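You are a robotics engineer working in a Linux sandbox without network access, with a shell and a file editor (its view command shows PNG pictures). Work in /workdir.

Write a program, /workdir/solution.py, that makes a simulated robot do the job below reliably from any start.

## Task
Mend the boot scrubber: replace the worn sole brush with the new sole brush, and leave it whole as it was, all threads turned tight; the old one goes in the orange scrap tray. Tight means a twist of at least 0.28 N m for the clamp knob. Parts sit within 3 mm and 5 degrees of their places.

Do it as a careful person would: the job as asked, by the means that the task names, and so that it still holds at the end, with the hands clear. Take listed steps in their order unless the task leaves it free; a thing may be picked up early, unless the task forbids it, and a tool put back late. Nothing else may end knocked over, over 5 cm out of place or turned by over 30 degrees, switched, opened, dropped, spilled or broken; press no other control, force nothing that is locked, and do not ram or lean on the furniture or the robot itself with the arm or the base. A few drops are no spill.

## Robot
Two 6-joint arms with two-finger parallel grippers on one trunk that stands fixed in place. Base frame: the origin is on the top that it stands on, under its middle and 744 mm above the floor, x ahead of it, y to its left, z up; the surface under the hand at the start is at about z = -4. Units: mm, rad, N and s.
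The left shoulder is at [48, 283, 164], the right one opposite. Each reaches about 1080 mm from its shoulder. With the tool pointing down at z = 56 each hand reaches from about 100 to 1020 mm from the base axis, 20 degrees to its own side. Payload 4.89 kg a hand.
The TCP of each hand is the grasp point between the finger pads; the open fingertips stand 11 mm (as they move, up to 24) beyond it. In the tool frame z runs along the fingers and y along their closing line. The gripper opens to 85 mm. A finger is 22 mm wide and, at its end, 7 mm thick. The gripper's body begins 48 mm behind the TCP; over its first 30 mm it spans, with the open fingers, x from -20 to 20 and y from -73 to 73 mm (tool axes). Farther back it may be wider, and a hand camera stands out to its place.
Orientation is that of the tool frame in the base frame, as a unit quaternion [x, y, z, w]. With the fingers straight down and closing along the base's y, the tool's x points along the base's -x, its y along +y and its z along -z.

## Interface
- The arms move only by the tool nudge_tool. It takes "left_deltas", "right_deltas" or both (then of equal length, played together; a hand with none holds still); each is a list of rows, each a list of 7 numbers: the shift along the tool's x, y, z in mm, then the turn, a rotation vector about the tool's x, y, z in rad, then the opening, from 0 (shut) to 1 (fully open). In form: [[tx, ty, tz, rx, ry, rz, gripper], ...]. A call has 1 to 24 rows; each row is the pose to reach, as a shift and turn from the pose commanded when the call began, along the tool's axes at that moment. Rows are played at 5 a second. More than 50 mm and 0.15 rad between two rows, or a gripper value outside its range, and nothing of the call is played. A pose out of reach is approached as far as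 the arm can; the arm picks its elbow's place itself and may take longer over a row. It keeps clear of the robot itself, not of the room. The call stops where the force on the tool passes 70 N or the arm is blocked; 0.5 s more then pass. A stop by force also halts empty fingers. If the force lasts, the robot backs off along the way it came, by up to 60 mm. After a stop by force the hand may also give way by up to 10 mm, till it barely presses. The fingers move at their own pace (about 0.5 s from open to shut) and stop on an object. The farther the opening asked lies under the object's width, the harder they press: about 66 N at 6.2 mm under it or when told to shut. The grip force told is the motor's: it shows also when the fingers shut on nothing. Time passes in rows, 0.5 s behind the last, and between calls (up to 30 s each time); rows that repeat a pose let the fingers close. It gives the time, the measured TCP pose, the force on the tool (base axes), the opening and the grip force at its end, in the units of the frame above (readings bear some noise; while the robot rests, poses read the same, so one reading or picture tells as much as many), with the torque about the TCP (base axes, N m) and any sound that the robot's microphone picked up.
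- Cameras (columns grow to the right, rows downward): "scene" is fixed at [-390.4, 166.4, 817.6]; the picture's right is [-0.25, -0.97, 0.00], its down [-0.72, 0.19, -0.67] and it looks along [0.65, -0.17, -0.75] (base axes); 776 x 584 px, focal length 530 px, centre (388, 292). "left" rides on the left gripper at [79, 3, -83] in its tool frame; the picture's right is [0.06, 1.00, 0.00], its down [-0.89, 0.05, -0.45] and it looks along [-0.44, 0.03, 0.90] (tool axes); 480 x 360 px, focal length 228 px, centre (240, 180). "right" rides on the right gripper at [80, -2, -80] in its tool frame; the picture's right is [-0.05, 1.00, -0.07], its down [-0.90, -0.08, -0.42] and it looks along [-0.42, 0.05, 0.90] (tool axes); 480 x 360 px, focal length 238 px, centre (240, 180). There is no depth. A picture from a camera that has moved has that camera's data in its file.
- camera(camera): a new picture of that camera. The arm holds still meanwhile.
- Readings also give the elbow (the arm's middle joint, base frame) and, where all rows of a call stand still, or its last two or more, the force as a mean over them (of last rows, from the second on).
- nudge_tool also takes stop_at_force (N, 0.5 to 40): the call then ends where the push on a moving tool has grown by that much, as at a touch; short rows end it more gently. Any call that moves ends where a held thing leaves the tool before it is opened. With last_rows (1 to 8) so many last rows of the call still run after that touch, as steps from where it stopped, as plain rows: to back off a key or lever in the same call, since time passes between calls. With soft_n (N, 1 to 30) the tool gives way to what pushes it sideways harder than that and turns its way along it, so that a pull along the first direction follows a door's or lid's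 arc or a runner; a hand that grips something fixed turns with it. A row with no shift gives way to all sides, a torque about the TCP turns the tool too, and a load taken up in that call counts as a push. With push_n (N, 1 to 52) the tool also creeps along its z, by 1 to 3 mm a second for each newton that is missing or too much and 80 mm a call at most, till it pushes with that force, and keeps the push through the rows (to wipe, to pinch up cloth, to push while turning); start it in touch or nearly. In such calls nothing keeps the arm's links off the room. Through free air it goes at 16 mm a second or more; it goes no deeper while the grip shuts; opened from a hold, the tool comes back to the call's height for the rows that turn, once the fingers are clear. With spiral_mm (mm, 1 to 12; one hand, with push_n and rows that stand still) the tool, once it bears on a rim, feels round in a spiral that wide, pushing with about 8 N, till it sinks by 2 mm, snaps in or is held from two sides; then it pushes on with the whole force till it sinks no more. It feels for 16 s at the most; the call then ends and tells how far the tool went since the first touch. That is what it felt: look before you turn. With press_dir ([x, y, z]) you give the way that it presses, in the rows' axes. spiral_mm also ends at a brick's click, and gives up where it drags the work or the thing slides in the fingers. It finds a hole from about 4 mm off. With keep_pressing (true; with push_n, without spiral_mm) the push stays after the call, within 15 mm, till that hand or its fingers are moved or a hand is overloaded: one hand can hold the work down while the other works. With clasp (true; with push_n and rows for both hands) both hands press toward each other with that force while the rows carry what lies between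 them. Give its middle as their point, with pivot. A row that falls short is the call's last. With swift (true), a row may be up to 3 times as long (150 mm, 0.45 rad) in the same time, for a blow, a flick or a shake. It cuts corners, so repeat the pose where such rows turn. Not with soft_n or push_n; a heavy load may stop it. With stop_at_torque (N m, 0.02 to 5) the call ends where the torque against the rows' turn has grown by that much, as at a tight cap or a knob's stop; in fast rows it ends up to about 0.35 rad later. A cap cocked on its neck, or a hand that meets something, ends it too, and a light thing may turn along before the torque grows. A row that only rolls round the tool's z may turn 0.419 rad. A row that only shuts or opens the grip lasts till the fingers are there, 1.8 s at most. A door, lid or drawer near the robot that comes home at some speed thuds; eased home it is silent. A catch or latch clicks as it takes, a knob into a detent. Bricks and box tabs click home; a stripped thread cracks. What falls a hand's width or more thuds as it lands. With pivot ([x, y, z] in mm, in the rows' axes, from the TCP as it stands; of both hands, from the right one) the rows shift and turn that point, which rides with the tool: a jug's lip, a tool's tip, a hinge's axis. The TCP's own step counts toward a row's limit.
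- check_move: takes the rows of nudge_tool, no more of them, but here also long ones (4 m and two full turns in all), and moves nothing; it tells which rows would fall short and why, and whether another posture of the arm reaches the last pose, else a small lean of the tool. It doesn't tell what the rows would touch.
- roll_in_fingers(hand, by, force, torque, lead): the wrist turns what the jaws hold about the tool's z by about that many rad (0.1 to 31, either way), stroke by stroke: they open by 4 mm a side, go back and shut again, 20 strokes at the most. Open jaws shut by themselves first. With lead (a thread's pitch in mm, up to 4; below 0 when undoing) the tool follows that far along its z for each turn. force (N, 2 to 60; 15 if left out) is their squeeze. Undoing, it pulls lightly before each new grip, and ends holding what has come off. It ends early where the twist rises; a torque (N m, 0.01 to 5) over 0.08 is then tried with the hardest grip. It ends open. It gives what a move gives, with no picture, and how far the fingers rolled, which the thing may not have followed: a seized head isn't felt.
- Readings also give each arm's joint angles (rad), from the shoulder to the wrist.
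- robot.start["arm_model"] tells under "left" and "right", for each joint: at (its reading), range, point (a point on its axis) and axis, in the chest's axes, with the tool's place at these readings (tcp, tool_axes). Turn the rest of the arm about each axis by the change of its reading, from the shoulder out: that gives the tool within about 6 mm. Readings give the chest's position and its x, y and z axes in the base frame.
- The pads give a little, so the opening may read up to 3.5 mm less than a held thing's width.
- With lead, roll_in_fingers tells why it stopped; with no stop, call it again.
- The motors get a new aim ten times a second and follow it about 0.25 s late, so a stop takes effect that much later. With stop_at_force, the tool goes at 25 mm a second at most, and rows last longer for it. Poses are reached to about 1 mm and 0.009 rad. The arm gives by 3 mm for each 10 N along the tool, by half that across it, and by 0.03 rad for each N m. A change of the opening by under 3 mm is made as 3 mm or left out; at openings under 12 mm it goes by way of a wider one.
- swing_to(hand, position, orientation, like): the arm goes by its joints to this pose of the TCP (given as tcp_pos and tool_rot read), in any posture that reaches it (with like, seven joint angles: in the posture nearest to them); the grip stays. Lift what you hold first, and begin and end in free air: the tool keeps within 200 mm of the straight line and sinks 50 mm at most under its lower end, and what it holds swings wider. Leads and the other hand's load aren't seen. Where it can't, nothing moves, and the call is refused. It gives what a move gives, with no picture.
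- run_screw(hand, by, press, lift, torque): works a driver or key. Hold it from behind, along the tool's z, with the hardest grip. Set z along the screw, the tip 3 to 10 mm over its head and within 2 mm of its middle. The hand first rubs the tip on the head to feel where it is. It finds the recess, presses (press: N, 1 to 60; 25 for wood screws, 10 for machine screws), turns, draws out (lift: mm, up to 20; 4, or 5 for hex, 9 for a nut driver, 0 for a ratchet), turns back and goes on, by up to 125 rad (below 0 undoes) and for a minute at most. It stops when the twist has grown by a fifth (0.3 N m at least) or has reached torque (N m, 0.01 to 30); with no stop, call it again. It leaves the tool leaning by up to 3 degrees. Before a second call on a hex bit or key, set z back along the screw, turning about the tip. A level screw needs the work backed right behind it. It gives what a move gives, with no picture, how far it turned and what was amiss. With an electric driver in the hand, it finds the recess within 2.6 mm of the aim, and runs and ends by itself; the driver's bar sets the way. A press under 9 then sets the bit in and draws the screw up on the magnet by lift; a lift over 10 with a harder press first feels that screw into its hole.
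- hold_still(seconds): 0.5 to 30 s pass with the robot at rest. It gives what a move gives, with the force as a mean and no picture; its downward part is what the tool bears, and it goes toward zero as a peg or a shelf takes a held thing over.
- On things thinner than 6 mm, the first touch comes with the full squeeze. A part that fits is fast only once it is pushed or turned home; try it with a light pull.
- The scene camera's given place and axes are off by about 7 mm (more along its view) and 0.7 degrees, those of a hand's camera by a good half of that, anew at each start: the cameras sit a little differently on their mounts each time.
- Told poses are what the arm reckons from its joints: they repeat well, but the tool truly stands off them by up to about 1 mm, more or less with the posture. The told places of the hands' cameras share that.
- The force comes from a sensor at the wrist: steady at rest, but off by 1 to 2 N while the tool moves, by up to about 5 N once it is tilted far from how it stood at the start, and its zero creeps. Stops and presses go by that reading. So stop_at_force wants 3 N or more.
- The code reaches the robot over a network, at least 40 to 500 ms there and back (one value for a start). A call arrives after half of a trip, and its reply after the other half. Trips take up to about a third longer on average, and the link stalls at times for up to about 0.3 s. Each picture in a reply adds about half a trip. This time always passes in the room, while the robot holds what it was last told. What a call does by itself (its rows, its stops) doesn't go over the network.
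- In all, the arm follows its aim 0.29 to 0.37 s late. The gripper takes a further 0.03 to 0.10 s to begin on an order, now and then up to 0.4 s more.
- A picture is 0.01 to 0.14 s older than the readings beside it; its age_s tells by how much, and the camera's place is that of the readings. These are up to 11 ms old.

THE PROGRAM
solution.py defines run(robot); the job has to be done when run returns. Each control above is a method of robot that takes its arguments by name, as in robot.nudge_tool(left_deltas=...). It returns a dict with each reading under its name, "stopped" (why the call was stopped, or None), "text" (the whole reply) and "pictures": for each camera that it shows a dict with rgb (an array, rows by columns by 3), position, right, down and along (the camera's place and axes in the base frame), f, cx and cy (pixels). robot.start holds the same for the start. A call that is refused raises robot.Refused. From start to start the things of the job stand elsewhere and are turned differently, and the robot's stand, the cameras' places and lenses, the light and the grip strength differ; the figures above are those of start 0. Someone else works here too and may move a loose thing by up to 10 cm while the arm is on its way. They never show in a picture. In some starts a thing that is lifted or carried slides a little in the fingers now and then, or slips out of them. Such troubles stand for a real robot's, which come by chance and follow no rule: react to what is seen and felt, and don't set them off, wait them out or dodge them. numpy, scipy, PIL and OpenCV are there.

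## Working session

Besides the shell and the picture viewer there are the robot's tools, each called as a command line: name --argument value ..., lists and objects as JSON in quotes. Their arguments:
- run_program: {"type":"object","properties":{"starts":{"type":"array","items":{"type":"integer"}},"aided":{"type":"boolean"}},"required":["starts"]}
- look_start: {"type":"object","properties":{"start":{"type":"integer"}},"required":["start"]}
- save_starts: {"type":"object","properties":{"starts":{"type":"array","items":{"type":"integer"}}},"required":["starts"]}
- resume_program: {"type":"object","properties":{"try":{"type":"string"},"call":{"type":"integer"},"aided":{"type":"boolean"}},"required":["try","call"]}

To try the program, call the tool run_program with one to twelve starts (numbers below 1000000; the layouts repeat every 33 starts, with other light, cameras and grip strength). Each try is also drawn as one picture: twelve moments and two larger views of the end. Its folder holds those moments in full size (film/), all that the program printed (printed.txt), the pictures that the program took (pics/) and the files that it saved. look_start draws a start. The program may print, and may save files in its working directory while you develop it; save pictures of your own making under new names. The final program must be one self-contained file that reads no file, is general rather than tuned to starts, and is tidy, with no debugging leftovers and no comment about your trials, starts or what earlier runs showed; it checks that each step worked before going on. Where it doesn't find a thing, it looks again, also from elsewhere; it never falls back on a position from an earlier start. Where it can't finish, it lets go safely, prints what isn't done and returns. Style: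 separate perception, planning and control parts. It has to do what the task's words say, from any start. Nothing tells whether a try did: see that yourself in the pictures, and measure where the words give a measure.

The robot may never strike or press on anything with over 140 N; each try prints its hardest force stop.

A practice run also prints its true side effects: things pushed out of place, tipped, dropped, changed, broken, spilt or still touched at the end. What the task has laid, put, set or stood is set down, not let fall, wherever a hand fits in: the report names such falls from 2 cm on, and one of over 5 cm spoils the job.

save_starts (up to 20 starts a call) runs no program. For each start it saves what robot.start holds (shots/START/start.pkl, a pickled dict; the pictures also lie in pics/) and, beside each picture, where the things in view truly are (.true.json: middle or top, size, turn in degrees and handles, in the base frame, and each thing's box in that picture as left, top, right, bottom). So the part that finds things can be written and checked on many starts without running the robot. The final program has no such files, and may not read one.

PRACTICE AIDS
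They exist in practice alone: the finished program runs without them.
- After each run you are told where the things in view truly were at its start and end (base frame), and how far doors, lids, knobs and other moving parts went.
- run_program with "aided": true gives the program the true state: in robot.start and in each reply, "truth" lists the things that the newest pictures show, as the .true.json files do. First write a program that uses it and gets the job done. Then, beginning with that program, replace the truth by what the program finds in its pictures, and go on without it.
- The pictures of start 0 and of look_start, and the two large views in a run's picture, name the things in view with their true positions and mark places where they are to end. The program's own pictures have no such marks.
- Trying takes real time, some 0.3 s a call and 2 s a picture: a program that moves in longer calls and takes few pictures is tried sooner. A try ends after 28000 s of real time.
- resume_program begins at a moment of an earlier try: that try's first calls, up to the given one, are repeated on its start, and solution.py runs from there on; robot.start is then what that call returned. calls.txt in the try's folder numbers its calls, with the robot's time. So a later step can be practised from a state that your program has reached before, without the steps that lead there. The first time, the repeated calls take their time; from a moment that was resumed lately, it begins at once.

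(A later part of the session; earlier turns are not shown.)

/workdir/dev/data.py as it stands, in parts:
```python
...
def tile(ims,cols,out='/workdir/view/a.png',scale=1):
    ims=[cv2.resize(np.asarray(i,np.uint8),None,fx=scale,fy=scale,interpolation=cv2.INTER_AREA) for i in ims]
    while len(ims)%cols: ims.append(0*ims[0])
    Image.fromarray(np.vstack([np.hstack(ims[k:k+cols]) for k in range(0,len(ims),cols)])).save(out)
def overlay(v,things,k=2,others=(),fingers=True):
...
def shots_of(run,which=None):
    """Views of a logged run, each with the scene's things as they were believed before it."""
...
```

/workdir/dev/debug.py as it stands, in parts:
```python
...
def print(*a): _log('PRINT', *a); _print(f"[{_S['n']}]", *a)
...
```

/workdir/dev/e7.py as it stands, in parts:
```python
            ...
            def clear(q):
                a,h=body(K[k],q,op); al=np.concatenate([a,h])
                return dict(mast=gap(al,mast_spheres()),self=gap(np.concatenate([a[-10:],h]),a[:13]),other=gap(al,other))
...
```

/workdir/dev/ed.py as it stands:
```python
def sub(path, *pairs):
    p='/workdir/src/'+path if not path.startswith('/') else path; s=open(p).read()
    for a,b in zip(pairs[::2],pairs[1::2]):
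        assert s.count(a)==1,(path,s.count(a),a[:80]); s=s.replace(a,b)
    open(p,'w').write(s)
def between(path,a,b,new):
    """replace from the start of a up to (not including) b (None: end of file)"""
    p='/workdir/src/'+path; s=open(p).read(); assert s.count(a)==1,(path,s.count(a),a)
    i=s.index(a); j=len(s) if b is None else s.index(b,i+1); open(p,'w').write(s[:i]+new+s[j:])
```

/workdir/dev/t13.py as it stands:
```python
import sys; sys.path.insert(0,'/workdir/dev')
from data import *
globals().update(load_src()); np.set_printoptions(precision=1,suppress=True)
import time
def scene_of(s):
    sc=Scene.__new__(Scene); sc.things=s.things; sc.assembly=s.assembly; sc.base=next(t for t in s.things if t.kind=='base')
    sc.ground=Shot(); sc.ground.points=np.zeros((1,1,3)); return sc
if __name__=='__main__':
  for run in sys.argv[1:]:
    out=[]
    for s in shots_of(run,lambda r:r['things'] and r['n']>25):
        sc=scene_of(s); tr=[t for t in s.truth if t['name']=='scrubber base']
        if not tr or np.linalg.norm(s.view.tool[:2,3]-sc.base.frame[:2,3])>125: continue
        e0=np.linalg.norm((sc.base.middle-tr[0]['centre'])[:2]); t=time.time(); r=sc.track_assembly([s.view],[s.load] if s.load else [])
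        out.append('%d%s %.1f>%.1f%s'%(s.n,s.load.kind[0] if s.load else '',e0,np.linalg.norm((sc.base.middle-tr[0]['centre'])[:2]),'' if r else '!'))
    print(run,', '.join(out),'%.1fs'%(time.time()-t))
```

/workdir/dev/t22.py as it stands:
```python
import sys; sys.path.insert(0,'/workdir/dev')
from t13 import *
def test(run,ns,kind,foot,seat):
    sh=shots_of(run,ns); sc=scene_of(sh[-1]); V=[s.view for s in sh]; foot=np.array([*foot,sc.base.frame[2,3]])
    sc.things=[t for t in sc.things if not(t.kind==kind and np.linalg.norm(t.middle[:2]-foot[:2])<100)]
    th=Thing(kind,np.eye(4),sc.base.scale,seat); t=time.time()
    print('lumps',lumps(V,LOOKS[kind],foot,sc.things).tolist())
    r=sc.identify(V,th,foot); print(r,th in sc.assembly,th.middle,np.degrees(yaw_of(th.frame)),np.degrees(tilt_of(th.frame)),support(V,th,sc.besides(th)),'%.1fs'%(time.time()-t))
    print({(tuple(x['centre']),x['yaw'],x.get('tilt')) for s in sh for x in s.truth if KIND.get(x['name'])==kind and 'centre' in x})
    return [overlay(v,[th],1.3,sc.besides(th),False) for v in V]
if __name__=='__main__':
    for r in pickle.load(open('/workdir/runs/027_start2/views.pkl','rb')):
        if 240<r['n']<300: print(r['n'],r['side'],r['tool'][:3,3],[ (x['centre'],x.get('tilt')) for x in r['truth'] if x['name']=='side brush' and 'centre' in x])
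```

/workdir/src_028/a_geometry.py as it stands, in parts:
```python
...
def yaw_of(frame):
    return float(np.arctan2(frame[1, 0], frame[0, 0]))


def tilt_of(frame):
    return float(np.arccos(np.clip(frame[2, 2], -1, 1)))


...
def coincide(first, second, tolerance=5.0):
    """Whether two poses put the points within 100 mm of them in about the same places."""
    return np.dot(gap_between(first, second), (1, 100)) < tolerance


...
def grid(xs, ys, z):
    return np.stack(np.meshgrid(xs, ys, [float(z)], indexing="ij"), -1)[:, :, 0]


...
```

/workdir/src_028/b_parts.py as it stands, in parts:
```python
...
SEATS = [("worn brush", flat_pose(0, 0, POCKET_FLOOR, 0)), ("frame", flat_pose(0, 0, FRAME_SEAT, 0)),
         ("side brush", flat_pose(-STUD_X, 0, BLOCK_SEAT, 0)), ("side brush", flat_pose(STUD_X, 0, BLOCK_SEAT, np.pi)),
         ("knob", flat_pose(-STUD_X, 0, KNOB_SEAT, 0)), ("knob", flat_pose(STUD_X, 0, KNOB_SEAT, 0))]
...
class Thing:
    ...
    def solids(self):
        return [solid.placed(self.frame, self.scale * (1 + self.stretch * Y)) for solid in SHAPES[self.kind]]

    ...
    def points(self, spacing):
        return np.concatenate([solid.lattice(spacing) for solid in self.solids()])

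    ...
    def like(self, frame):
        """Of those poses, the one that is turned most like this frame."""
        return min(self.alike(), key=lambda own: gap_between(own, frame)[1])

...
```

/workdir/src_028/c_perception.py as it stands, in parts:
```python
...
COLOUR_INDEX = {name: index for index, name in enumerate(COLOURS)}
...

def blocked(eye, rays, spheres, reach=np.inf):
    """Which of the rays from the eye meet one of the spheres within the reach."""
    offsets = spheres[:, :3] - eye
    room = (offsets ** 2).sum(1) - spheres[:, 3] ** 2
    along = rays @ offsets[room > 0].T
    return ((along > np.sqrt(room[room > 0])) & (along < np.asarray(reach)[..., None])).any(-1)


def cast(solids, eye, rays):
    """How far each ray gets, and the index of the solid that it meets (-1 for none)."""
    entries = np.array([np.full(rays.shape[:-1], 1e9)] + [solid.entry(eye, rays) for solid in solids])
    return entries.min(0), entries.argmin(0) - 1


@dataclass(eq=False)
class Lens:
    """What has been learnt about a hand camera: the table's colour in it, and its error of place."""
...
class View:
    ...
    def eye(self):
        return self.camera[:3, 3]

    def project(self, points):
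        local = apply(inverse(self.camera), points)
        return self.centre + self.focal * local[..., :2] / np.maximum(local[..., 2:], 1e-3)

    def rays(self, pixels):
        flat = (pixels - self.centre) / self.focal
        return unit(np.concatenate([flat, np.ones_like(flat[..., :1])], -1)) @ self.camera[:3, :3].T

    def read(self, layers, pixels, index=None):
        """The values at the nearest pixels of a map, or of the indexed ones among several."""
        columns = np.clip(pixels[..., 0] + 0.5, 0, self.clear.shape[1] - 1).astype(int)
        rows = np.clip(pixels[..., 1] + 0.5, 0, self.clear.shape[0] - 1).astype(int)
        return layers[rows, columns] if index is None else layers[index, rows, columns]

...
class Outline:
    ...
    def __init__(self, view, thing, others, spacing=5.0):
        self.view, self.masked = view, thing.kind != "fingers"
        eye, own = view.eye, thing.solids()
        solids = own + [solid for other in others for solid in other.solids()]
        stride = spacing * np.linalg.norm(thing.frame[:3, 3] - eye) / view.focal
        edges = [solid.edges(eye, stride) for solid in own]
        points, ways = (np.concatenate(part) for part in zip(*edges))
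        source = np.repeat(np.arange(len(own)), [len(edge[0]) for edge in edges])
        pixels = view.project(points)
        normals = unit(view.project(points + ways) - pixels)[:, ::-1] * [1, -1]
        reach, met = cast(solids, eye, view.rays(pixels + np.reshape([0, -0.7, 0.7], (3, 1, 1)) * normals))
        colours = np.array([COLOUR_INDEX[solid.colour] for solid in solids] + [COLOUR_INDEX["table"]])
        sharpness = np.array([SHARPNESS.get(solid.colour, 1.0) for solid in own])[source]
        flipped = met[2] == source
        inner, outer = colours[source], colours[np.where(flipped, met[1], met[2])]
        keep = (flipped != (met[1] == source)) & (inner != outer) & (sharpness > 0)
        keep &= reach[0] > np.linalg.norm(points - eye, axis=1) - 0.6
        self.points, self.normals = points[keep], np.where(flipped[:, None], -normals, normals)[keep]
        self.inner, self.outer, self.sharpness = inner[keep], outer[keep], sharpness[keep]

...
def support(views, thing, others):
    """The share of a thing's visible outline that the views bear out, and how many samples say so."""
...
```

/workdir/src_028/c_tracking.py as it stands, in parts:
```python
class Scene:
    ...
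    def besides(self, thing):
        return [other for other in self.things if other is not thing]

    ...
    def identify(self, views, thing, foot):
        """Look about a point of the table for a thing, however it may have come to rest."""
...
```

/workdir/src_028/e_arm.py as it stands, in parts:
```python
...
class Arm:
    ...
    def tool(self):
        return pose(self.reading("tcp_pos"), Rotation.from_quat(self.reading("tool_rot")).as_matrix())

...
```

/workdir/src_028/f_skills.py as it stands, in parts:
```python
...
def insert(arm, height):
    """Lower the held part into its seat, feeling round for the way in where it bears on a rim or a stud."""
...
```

```bash
cd /workdir && cat > /tmp/e.py <<'EOF'
import sys; sys.path.insert(0,'/workdir/dev')
from ed import *
sub('c_perception.py','''@dataclass
class Freedom:''','''def coverage(views, thing, others):
    """How many more pixels have the colour that they should with the thing than without it."""
    own, rest = thing.solids(), [solid for other in others for solid in other.solids()]
    total = 0.0
    for view in views:
        corners = np.clip(view.project(thing.points(1e3)), 0, view.clear.shape[::-1])
        pixels = grid(*(np.arange(low, high, 3) for low, high in zip(corners.min(0), corners.max(0))), 0)[..., :2]
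        (near, front), (far, behind) = (cast(solids, view.eye, view.rays(pixels)) for solids in (own, rest))
        gain = view.read(view.shares, pixels, colours_of(own)[front]) - view.read(view.shares, pixels, colours_of(rest)[behind])
        total += 9 * gain[(near < far) & view.read(view.clear, pixels)].sum()
    return total


@dataclass
class Freedom:''','''        colours = np.array([COLOUR_INDEX[solid.colour] for solid in solids] + [COLOUR_INDEX["table"]])
''','''        colours = colours_of(solids)
''','''def blocked(eye''','''def colours_of(solids):
    """The index of each solid's colour, followed by the table's."""
    return np.array([COLOUR_INDEX[solid.colour] for solid in solids] + [COLOUR_INDEX["table"]])


def blocked(eye''')
EOF
python3 /tmp/e.py; cat > dev/t23.py <<'EOF'
"""Replays every identify of logged runs and lists the best hypotheses: t23.py [-n K] runs..."""
import sys; sys.path.insert(0,'/workdir/dev')
from t22 import *
import sol
def cases(run):
    L=open(f'/workdir/runs/{run}/log.txt').read().split('\n'); looks=[int(l[1:].split()[0]) for l in L if '] look' in l]
    for l in L:
        m=re.match(r'\[(\d+) \S+ identify (\w+) (\d) (seated)? ?(new brush|worn brush|side brush|\w+)',l)
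        if m: yield [n for n in looks if n<=int(m[1])][-int(m[3]):],m[5]
def replay(run,ns,kind,top=4):
    sh=shots_of(run,ns); sc=scene_of(sh[-1]); V=[s.view for s in sh]
    A=np.zeros((3,3)); b=np.zeros(3)
    foot=np.mean([v.eye+(v.tool[:3,:3]@[-0.3,0,0.95])*(sc.base.frame[2,3]+40-v.eye[2])/(v.tool[2,:3]@[-0.3,0,0.95]) for v in V],0)-40*Z
    seats=[s for k,s in SEATS if k==kind.replace('new','worn') and not any(t.seat is not None and np.allclose(t.seat,s) for t in sc.things if t.kind==kind)]
    th=Thing(kind,np.eye(4),sc.base.scale,seats[0]); t=time.time(); F=[]; f=sol.fitted
    def spy(views,thing,others,*a,**k): r=f(views,thing,others,*a,**k); F.append((r[1],others,'tilt' in k)); return r
    sol.fitted=spy; r=sc.identify(V,th,foot); sol.fitted=f
    tr=[x for s in sh for x in s.truth if KIND.get(x['name'])==kind and 'centre' in x]; tr=min(tr,key=lambda x:np.linalg.norm(x['centre']-foot)) if tr else {}
    print(run,ns[-1],kind,r,'seated'*(th in sc.assembly),th.middle,'%.0f %.0f'%(np.degrees(yaw_of(th.frame)),np.degrees(tilt_of(th.frame))),'TRUE',tr.get('centre'),tr.get('yaw'),tr.get('tilt'),'%.0fs'%(time.time()-t))
    rows=[(coverage(V,g,o),*support(V,g,o),g,free) for g,o,free in F]; seen=[]
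    for c,s,n,g,free in sorted(rows,key=lambda r:-r[0]*r[1]):
        if len(seen)<top and not any(coincide(g.like(x),x,3) and fr==free for x,fr in seen):
            seen.append((g.frame,free)); print('     cov %.0f sup %.2f/%.0f'%(c,s,n),g.middle,'%.0f %.0f'%(np.degrees(yaw_of(g.frame)),np.degrees(tilt_of(g.frame))),'low %.1f'%(g.points(1e3)[:,2].min()-foot[2]),'free'*free)
    return [overlay(v,[th],1.3,sc.besides(th),False) for v in V]
if __name__=='__main__':
    for a in sys.argv[1:]:
        run,*only=a.split(':')
        for ns,kind in cases(run):
            if not only or str(ns[-1]) in only: ims=replay(run,ns,kind)
    tile(ims,2)
EOF
python3 dev/t23.py 028_start12 028_start13 028_start14:138:199:258:276 028_start17 028_start19
```

```text
028_start12 260 knob True  [325.8 189.4   9.1] 17 0 TRUE [326.0, 190.0, 9.0] -103.0 0 4s
     cov 1810 sup 0.94/109 [325.7 189.3  10.9] 17 5 low 0.9 free
     cov 1801 sup 0.94/99 [325.8 189.4   9.1] 17 0 low 0.0 
     cov 1756 sup 0.93/101 [327.1 193.    8.6] -37 47 low -4.6 free
     cov 1759 sup 0.92/92 [328.6 192.2   8.3] 4 50 low -4.9 free
028_start13 202 frame True  [567.8 181.5  15.2] 60 0 TRUE [568.0, 182.0, 15.0] -120.0 0 11s
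     cov 56343 sup 0.87/826 [567.8 181.5  15.2] 60 0 low 0.0 
     cov 56951 sup 0.86/815 [567.7 181.6  18. ] 61 0 low 2.0 free
     cov 0 sup 0.00/0 [ 287.1 -128.2   40.9] -108 0 low 25.7 
028_start14 138 frame True seated [ 258.7 -170.7   43.3] -97 0 TRUE [258.0, -171.0, 41.0] -97.0 0 23s
     cov 77533 sup 0.99/619 [ 258.7 -170.7   43.3] -97 0 low 29.0 free
     cov 76688 sup 0.98/606 [ 258.6 -170.8   41.5] -97 0 low 27.8 
     cov 71288 sup 0.71/625 [ 258.3 -170.7   43.8] 83 0 low 29.7 free
     cov 52265 sup 0.68/370 [ 252.7 -172.    39.1] 85 12 low 3.7 free
028_start14 199 new brush True  [ 430.9 -461.2   15.7] -10 0 TRUE [431.0, -461.0, 16.0] -10.0 0 3s
     cov 20127 sup 0.99/294 [ 430.6 -461.1   15.8] -10 1 low -0.8 free
     cov 20098 sup 0.99/285 [ 430.9 -461.2   15.7] -10 0 low 0.0 
     cov 8493 sup 0.98/270 [ 430.9 -460.6   -9. ] -10 178 low -25.9 free
     cov 10406 sup 0.58/286 [ 429.8 -469.6  -18.6] -10 92 low -41.6 free
028_start14 258 side brush True  [441.1 -35.6  36.4] 178 178 TRUE [439.0, -36.0, 37.0] 178.0 0 7s
     cov 30002 sup 0.96/333 [441.1 -35.6  36.4] 178 178 low -1.6 free
     cov 30499 sup 0.94/220 [440.  -35.6  37.9] 178 0 low 0.0 
     cov 30282 sup 0.95/232 [441.  -35.7  36.5] 178 1 low -1.5 free
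     cov 16694 sup 0.80/200 [445.9 -18.7  17.6] 177 87 low -43.5 free
028_start14 276 side brush True  [441.7 -35.6  36.5] 178 178 TRUE [439.0, -36.0, 37.0] 178.0 0 6s
     cov 30060 sup 0.95/231 [440.1 -35.6  37.9] 178 0 low 0.0 
     cov 30130 sup 0.94/209 [441.1 -35.5  36.7] 178 1 low -1.4 free
     cov 29486 sup 0.96/294 [441.6 -35.5  36.5] 178 178 low -1.7 free
     cov 25593 sup 0.72/388 [441.6 -40.1  35.1] 177 127 low -36.4 free
028_start17 243 side brush True  [ 118.7 -219.    -2.6] -107 89 TRUE [119.0, -219.0, 31.0] -84.0 90 3s
     cov 14475 sup 0.86/262 [ 119.1 -218.3   30.9] 66 89 low -1.8 free
     cov 13421 sup 0.83/205 [ 117.8 -217.7   -4.6] -84 7 low -45.4 free
     cov 12910 sup 0.84/247 [ 117.7 -217.9   -4.6] -84 173 low -45.7 free
     cov 10608 sup 0.94/215 [ 118.7 -219.    -2.6] -107 89 low -35.2 free
028_start17 275 side brush True  [146.1 -75.2  26.4] 82 143 TRUE [146.0, -76.0, 26.0] 82.0 40 3s
     cov 23648 sup 0.92/262 [146.1 -75.2  26.4] 82 143 low -8.3 free
     cov 23681 sup 0.91/229 [146.1 -75.2  26.4] 82 38 low -1.4 free
     cov 22841 sup 0.89/218 [145.  -86.7  20.2] 71 83 low -13.7 free
     cov 13922 sup 0.55/283 [148.9 -93.7  77.3] 87 101 low 16.1 free
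028_start19 239 side brush True  [ 124.  -226.8   30.9] 90 177 TRUE [125.0, -225.0, 33.0] 90.0 0 10s
     cov 20573 sup 0.96/190 [ 123.8 -225.6   31.5] 90 2 low -1.8 free
     cov 20412 sup 0.95/190 [ 124.2 -224.6   32.4] 90 0 low 0.0 
     cov 20406 sup 0.95/190 [ 123.7 -224.9   31.4] 90 1 low -2.3 free
     cov 19952 sup 0.95/280 [ 124.  -226.8   30.9] 90 177 low -2.2 free
```

```bash
cd /workdir && ls && wc -l src/*.py; ls dev; ls runs | tail -20
```

```text
dev
pics
runs
shots
solution.py
src
src_027
src_028
start0
view
  190 src/a_geometry.py
  103 src/b_parts.py
  281 src/c_perception.py
  148 src/c_search.py
  168 src/c_tracking.py
  125 src/d_kinematics.py
  331 src/d_planner.py
  128 src/e_arm.py
  107 src/f_skills.py
  300 src/g_job.py
 1881 total
build.py
calib.py
crop.py
data.py
debug.py
e1.py
e2.py
e3.py
e4.py
e5.py
e6.py
e7.py
ed.py
forces.py
lc.sh
lg.sh
lib0.py
list.py
mont.py
ov.py
sim.py
smoke.py
t1.py
t10.py
t11.py
t12.py
t13.py
t14.py
t15.py
t16.py
t17.py
t18.py
t19.py
t2.py
t20.py
t21.py
t22.py
t23.py
t3.py
t4.py
t5.py
t6.py
t7.py
t8.py
t9.py
t_col.py
t_col2.py
t_kin.py
t_start.py
tq.sh
x_survey.py
x_torque.py
027_start0
027_start10
027_start2
027_start4
027_start5
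027_start7
027_start8
027_start9
028_start10
028_start11
028_start12
028_start13
028_start14
028_start15
028_start16
028_start17
028_start18
028_start19
028_start2
028_start5
```

```bash
cd /workdir && cat src/a_geometry.py src/b_parts.py
```

```text
"""Mend the boot scrubber: swap its worn sole brush for the new one.

The file has four parts: geometry (shapes of the parts), perception (what the
hand cameras show), planning (reach, clearance, grasps, parking) and control
(moves, skills and the job).  Units are mm, rad and N; poses are 4 x 4 matrices.
"""
import itertools
from contextlib import contextmanager
from dataclasses import dataclass, field, replace
from functools import cached_property

import cv2
import numpy as np
from numpy.linalg import inv as inverse
from scipy import ndimage
from scipy.spatial.transform import Rotation

# =============================================================================
# Geometry
# =============================================================================

SIDES = ("left", "right")
X, Y, Z = np.eye(3)
FULL_OPENING = 85.0


class Trouble(Exception):
    """A step did not work out."""


def pose(position=(0, 0, 0), rotation=None):
    result = np.eye(4)
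    result[:3, 3] = position
    if rotation is not None:
        result[:3, :3] = rotation
    return result


def turn(vector):
    return Rotation.from_rotvec(vector).as_matrix()


def flat_pose(x, y, z, yaw):
    return pose((x, y, z), turn(yaw * Z))


def pointing_down(yaw, pitch=0.0):
    """Tool axes with the fingers down; a positive pitch brings the camera over them."""
    return turn(yaw * Z) @ np.diag([-1.0, 1.0, -1.0]) @ turn(pitch * Y)


def apply(frame, points):
    return np.asarray(points, float) @ frame[:3, :3].T + frame[:3, 3]


def shifted(frame, offset):
    return pose(frame[:3, 3] + offset, frame[:3, :3])


def yaw_of(frame):
    return float(np.arctan2(frame[1, 0], frame[0, 0]))


def tilt_of(frame):
    return float(np.arccos(np.clip(frame[2, 2], -1, 1)))


def step_between(first, second):
    """Shift and rotation vector from one pose to another, in the first one's axes."""
    step = inverse(first) @ second
    return step[:3, 3], Rotation.from_matrix(step[:3, :3]).as_rotvec()


def gap_between(first, second):
    """Distance and angle between two poses."""
    return tuple(float(np.linalg.norm(part)) for part in step_between(first, second))


def coincide(first, second, tolerance=5.0):
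    """Whether two poses put the points within 100 mm of them in about the same places."""
    return np.dot(gap_between(first, second), (1, 100)) < tolerance


def straight_line(first, second, stride, twist=0.13):
    """Evenly spaced poses after the first up to the second."""
    shift, spin = step_between(first, second)
    count = int(max(1, np.ceil(np.linalg.norm(shift) / stride), np.ceil(np.linalg.norm(spin) / twist)))
    return [first @ pose(shift * k / count, turn(spin * k / count)) for k in range(1, count + 1)]


def unit(vectors):
    return vectors / np.maximum(np.linalg.norm(vectors, axis=-1, keepdims=True), 1e-9)


def wrapped(angle, period=2 * np.pi):
    return (angle + period / 2) % period - period / 2


def grid(xs, ys, z):
    return np.stack(np.meshgrid(xs, ys, [float(z)], indexing="ij"), -1)[:, :, 0]


def fingertip_reach(opening):
    """How far the fingertips stand beyond the TCP: they swing outward as they shut."""
    return np.sqrt(57.0 ** 2 - (opening / 2 - 6.2) ** 2) - 33.0


@dataclass
class Solid:
    """A box or, if round, a cylinder about its own z."""
    frame: np.ndarray
    half: np.ndarray
    colour: str = "table"
    round: bool = False

    def placed(self, frame, scale=1.0):
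        return replace(self, frame=frame @ pose(self.frame[:3, 3] * scale, self.frame[:3, :3]), half=self.half * scale)

    def local(self, points):
        return (points - self.frame[:3, 3]) @ self.frame[:3, :3]

    def lattice(self, spacing):
        """Points spread over the surface."""
        axes = [np.linspace(-1, 1, int(np.ceil(2 * h / spacing)) + 1 + self.round) for h in self.half]
        points = np.stack(np.meshgrid(*axes), -1).reshape(-1, 3)
        points = points[np.abs(points).max(1) > 0.999]
        if self.round:
            points[:, :2] /= np.maximum(np.linalg.norm(points[:, :2], axis=1, keepdims=True), 1)
        return apply(self.frame, points * self.half)

    def distance(self, points):
        local = self.local(points)
        excess = np.abs(local) - self.half
        if self.round:
            excess = np.stack([np.hypot(local[..., 0], local[..., 1]) - self.half[0], excess[..., 2]], -1)
        return np.linalg.norm(np.maximum(excess, 0), axis=-1) + np.minimum(excess.max(-1), 0)

    def entry(self, eye, rays):
        """How far along each ray from the eye the solid begins; infinite where the ray misses it."""
        origin, rays = self.local(eye), rays @ self.frame[:3, :3] + 1e-12
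        low, high = (-self.half - origin) / rays, (self.half - origin) / rays
        enter, leave = np.minimum(low, high).max(-1), np.maximum(low, high).min(-1)
        if self.round:
            speed = (rays[..., :2] ** 2).sum(-1)
            middle = -(rays[..., :2] @ origin[:2]) / speed
            chord = np.sqrt(np.maximum(middle ** 2 - (origin[:2] @ origin[:2] - self.half[0] ** 2) / speed, 0))
            enter, leave = np.maximum(enter, middle - chord), np.minimum(leave, middle + chord)
        return np.where((enter < leave) & (enter > 0), enter, np.inf)

    def edges(self, eye, spacing):
        """Points along the edges and the outline as seen from the eye, and the way these run there."""
        points, ways = [], []

        def add_line(middle, axis):
            count = max(1, round(2 * self.half[axis] / spacing))
            way = np.eye(3)[axis]
            points.append(middle + np.outer((np.arange(count) + 0.5) / count * 2 - 1, way * self.half[axis]))
            ways.append(np.tile(way, (count, 1)))

        if self.round:
            radius, (x, y, _) = self.half[0], self.local(eye)
            angles = np.linspace(0, 2 * np.pi, max(8, round(2 * np.pi * radius / spacing)), endpoint=False)
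            ring = np.outer(np.cos(angles), X) + np.outer(np.sin(angles), Y)
            for sign in (-1, 1):
                points.append(radius * ring + sign * self.half[2] * Z)
                ways.append(np.cross(Z, ring))
                if np.hypot(x, y) > radius:
                    angle = np.arctan2(y, x) + sign * np.arccos(radius / np.hypot(x, y))
                    add_line(radius * (np.cos(angle) * X + np.sin(angle) * Y), 2)
        else:
            for axis, first, second in itertools.product(range(3), (-1, 1), (-1, 1)):
                add_line(np.roll([0, first, second], axis) * self.half, axis)
        return apply(self.frame, np.concatenate(points)), np.concatenate(ways) @ self.frame[:3, :3].T


def box(colour, xs, ys, zs):
    """A box from its spans; a single number is a span to both sides."""
    spans = np.array([(-span, span) if np.isscalar(span) else span for span in (xs, ys, zs)], float)
    return Solid(pose(spans.mean(1)), np.abs(spans[:, 1] - spans[:, 0]) / 2, colour)


def cylinder(colour, x, y, radius, zs):
    return replace(box(colour, (x - radius, x + radius), (y - radius, y + radius), zs), round=True)


def mirrored(solids, axis):
    """The solids together with their mirror images."""
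    return solids + [replace(solid, frame=pose(solid.frame[:3, 3] * (1 - 2 * axis))) for solid in solids]


def gripper_solids(opening):
    """The fingers, their links and the gripper's body, in the tool frame."""
    tip, half = fingertip_reach(opening), opening / 2
    return mirrored([box("black", 11, (half, half + 1), (tip - 39, tip - 2)),
                     box("robot", 11, (half + 1, half + 7.5), (tip - 39, tip - 3)),
                     box("robot", 7, (half + 7, half + 13.5), (tip - 45, tip - 5)),
                     box("robot", 19, (half - 1, half + 19), (-80, tip - 43)),
                     box("robot", 13, (half + 18, half / 2 + 51), (-95, tip - 52)),
                     box("robot", 33, (0, 42), (-140, -66))], Y)


# The things at their nominal size, each with its origin at its foot.
STUD_X, STUD_TOP, THREAD_LENGTH = 105.0, 127.5, 7.0
POCKET_FLOOR, FRAME_SEAT, BLOCK_SEAT, KNOB_SEAT = 12.0, 26.5, 29.5, 109.5
SHAPES = {
    "base": [box("green", 145, 78, (0, POCKET_FLOOR))] + mirrored(
        mirrored([box("green", (50, 86), (27, 62), (POCKET_FLOOR, FRAME_SEAT))], Y)
        + [box("green", (86, 122), 62, (POCKET_FLOOR, FRAME_SEAT)),
           cylinder("steel", STUD_X, 0, 4, (FRAME_SEAT, STUD_TOP))], X),
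    "worn brush": [box("worn", 85, 25.7, (0, 14.3)), box("bristle", 64, 23, (14.3, 31))],
    "new brush": [box("wood", 85, 26, (0, 14.3)), box("red", 61, 18.5, (14.3, 38))],
    "frame": [box("steel", 65, (-70.2, -67), (3, 34))] + mirrored([box("steel", 68, (24.6, 70.2), (0, 3))], Y) + mirrored(
        [box("steel", (68, 128), 70.2, (0, 3)), box("steel", (125, 128), 61, (3, 23)),
         cylinder("black", STUD_X, 0, 4.3, (-0.05, 3.05))], X),
    "side brush": [box("wood", 19, 60, (0, 80)), box("bristle", (19, 54.5), 53.5, (30, 62)),
                   cylinder("black", 0, 0, 4.2, (-0.05, 80.05))],
    "knob": [cylinder("grey", 0, 0, 16.4, (9, 24)), cylinder("brass", 0, 0, 12, (0, 9)),
             cylinder("black", 0, 0, 3.7, (-0.05, 24.05))]
    + [cylinder("grey", 13.4 * np.cos(angle), 13.4 * np.sin(angle), 6, (9, 24)) for angle in np.arange(6) * np.pi / 3],
    "tray": [box("orange", 52, 111.5, (0, 4))]
    + mirrored([box("orange", (50, 55), 111, (26, 36)), box("orange", (50, 52), 111.5, (3, 26))], X)
    + mirrored([box("orange", 50, (109.5, 116), (26, 36)), box("orange", 52, (109.5, 111.5), (3, 26))], Y),
    "leaflet": [box("steel", 210, (0, 2), (0, 306)).placed(pose(rotation=turn(-np.pi / 6 * X))),
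                box("steel", 210, (0, 193), (0, 2))],
    "mast": [cylinder("robot", 0, 0, 55, (-10, 45)), cylinder("robot", 0, 0, 44, (45, 86)),
             box("robot", (-132, 74), 27, (86, 105)),
             cylinder("robot", 0, 0, 22, (0, 900)).placed(pose((-4, 0, 104), turn(-0.24 * Y)))]
    + mirrored([box("robot", (-46, 166), (314, 526), (-14, -12))], Y),
    "fingers": gripper_solids(FULL_OPENING),
}
SYMMETRY = {"knob": 6, "worn brush": 2, "new brush": 2, "tray": 2}

# What sits where on the base, from the bottom up.
SEATS = [("worn brush", flat_pose(0, 0, POCKET_FLOOR, 0)), ("frame", flat_pose(0, 0, FRAME_SEAT, 0)),
         ("side brush", flat_pose(-STUD_X, 0, BLOCK_SEAT, 0)), ("side brush", flat_pose(STUD_X, 0, BLOCK_SEAT, np.pi)),
         ("knob", flat_pose(-STUD_X, 0, KNOB_SEAT, 0)), ("knob", flat_pose(STUD_X, 0, KNOB_SEAT, 0))]
SHAPES["scrubber"] = SHAPES["base"][:1] + [solid.placed(seat) for kind, seat in SEATS for solid in SHAPES[kind]
                                           if solid.half[:2].max() > 15]


@dataclass(eq=False)
class Thing:
    kind: str
    frame: np.ndarray
    scale: float = 1.0
    seat: np.ndarray = None
    stretch: float = 0.0

    def solids(self):
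        return [solid.placed(self.frame, self.scale * (1 + self.stretch * Y)) for solid in SHAPES[self.kind]]

    def gaps(self, spheres, enough=30.0):
        """The gap to each sphere; gaps that are wide enough are not worked out."""
        solids, gaps = self.solids(), np.full(spheres.shape[:-1], enough)
        radius = max(np.linalg.norm(solid.frame[:3, 3] - self.frame[:3, 3]) + np.linalg.norm(solid.half) for solid in solids)
        near = np.linalg.norm(spheres[..., :3] - self.frame[:3, 3], axis=-1) - spheres[..., 3] < radius + enough
        if near.any():
            gaps[near] = np.min([solid.distance(spheres[near][:, :3]) for solid in solids], 0) - spheres[near][:, 3]
        return np.minimum(gaps, enough)

    def points(self, spacing):
        return np.concatenate([solid.lattice(spacing) for solid in self.solids()])

    def hull_points(self):
        return np.concatenate([solid.lattice(18) for solid in self.solids() if solid.half[:2].max() > 10])

    @property
    def middle(self):
        corners = self.at(np.eye(4)).points(1e3)
        return apply(self.frame, (corners.min(0) + corners.max(0)) / 2)

    def at(self, frame):
        return replace(self, frame=frame)

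    def alike(self):
        """The poses in which the thing looks and fits as it does now."""
        count = SYMMETRY.get(self.kind, 1)
        return [self.frame @ flat_pose(0, 0, 0, 2 * np.pi * k / count) for k in range(count)]

    def like(self, frame):
        """Of those poses, the one that is turned most like this frame."""
        return min(self.alike(), key=lambda own: gap_between(own, frame)[1])

    def turned(self, yaw):
        """The thing turned about the vertical through its middle."""
        return self.at(flat_pose(*self.middle, yaw) @ shifted(self.frame, -self.middle))

    def laid(self, spot, rotation):
        """The thing with these axes, resting on the spot."""
        loose = self.at(pose(rotation=rotation))
        return self.at(pose(spot - np.append(loose.middle[:2], loose.points(1e3)[:, 2].min()), rotation))
```

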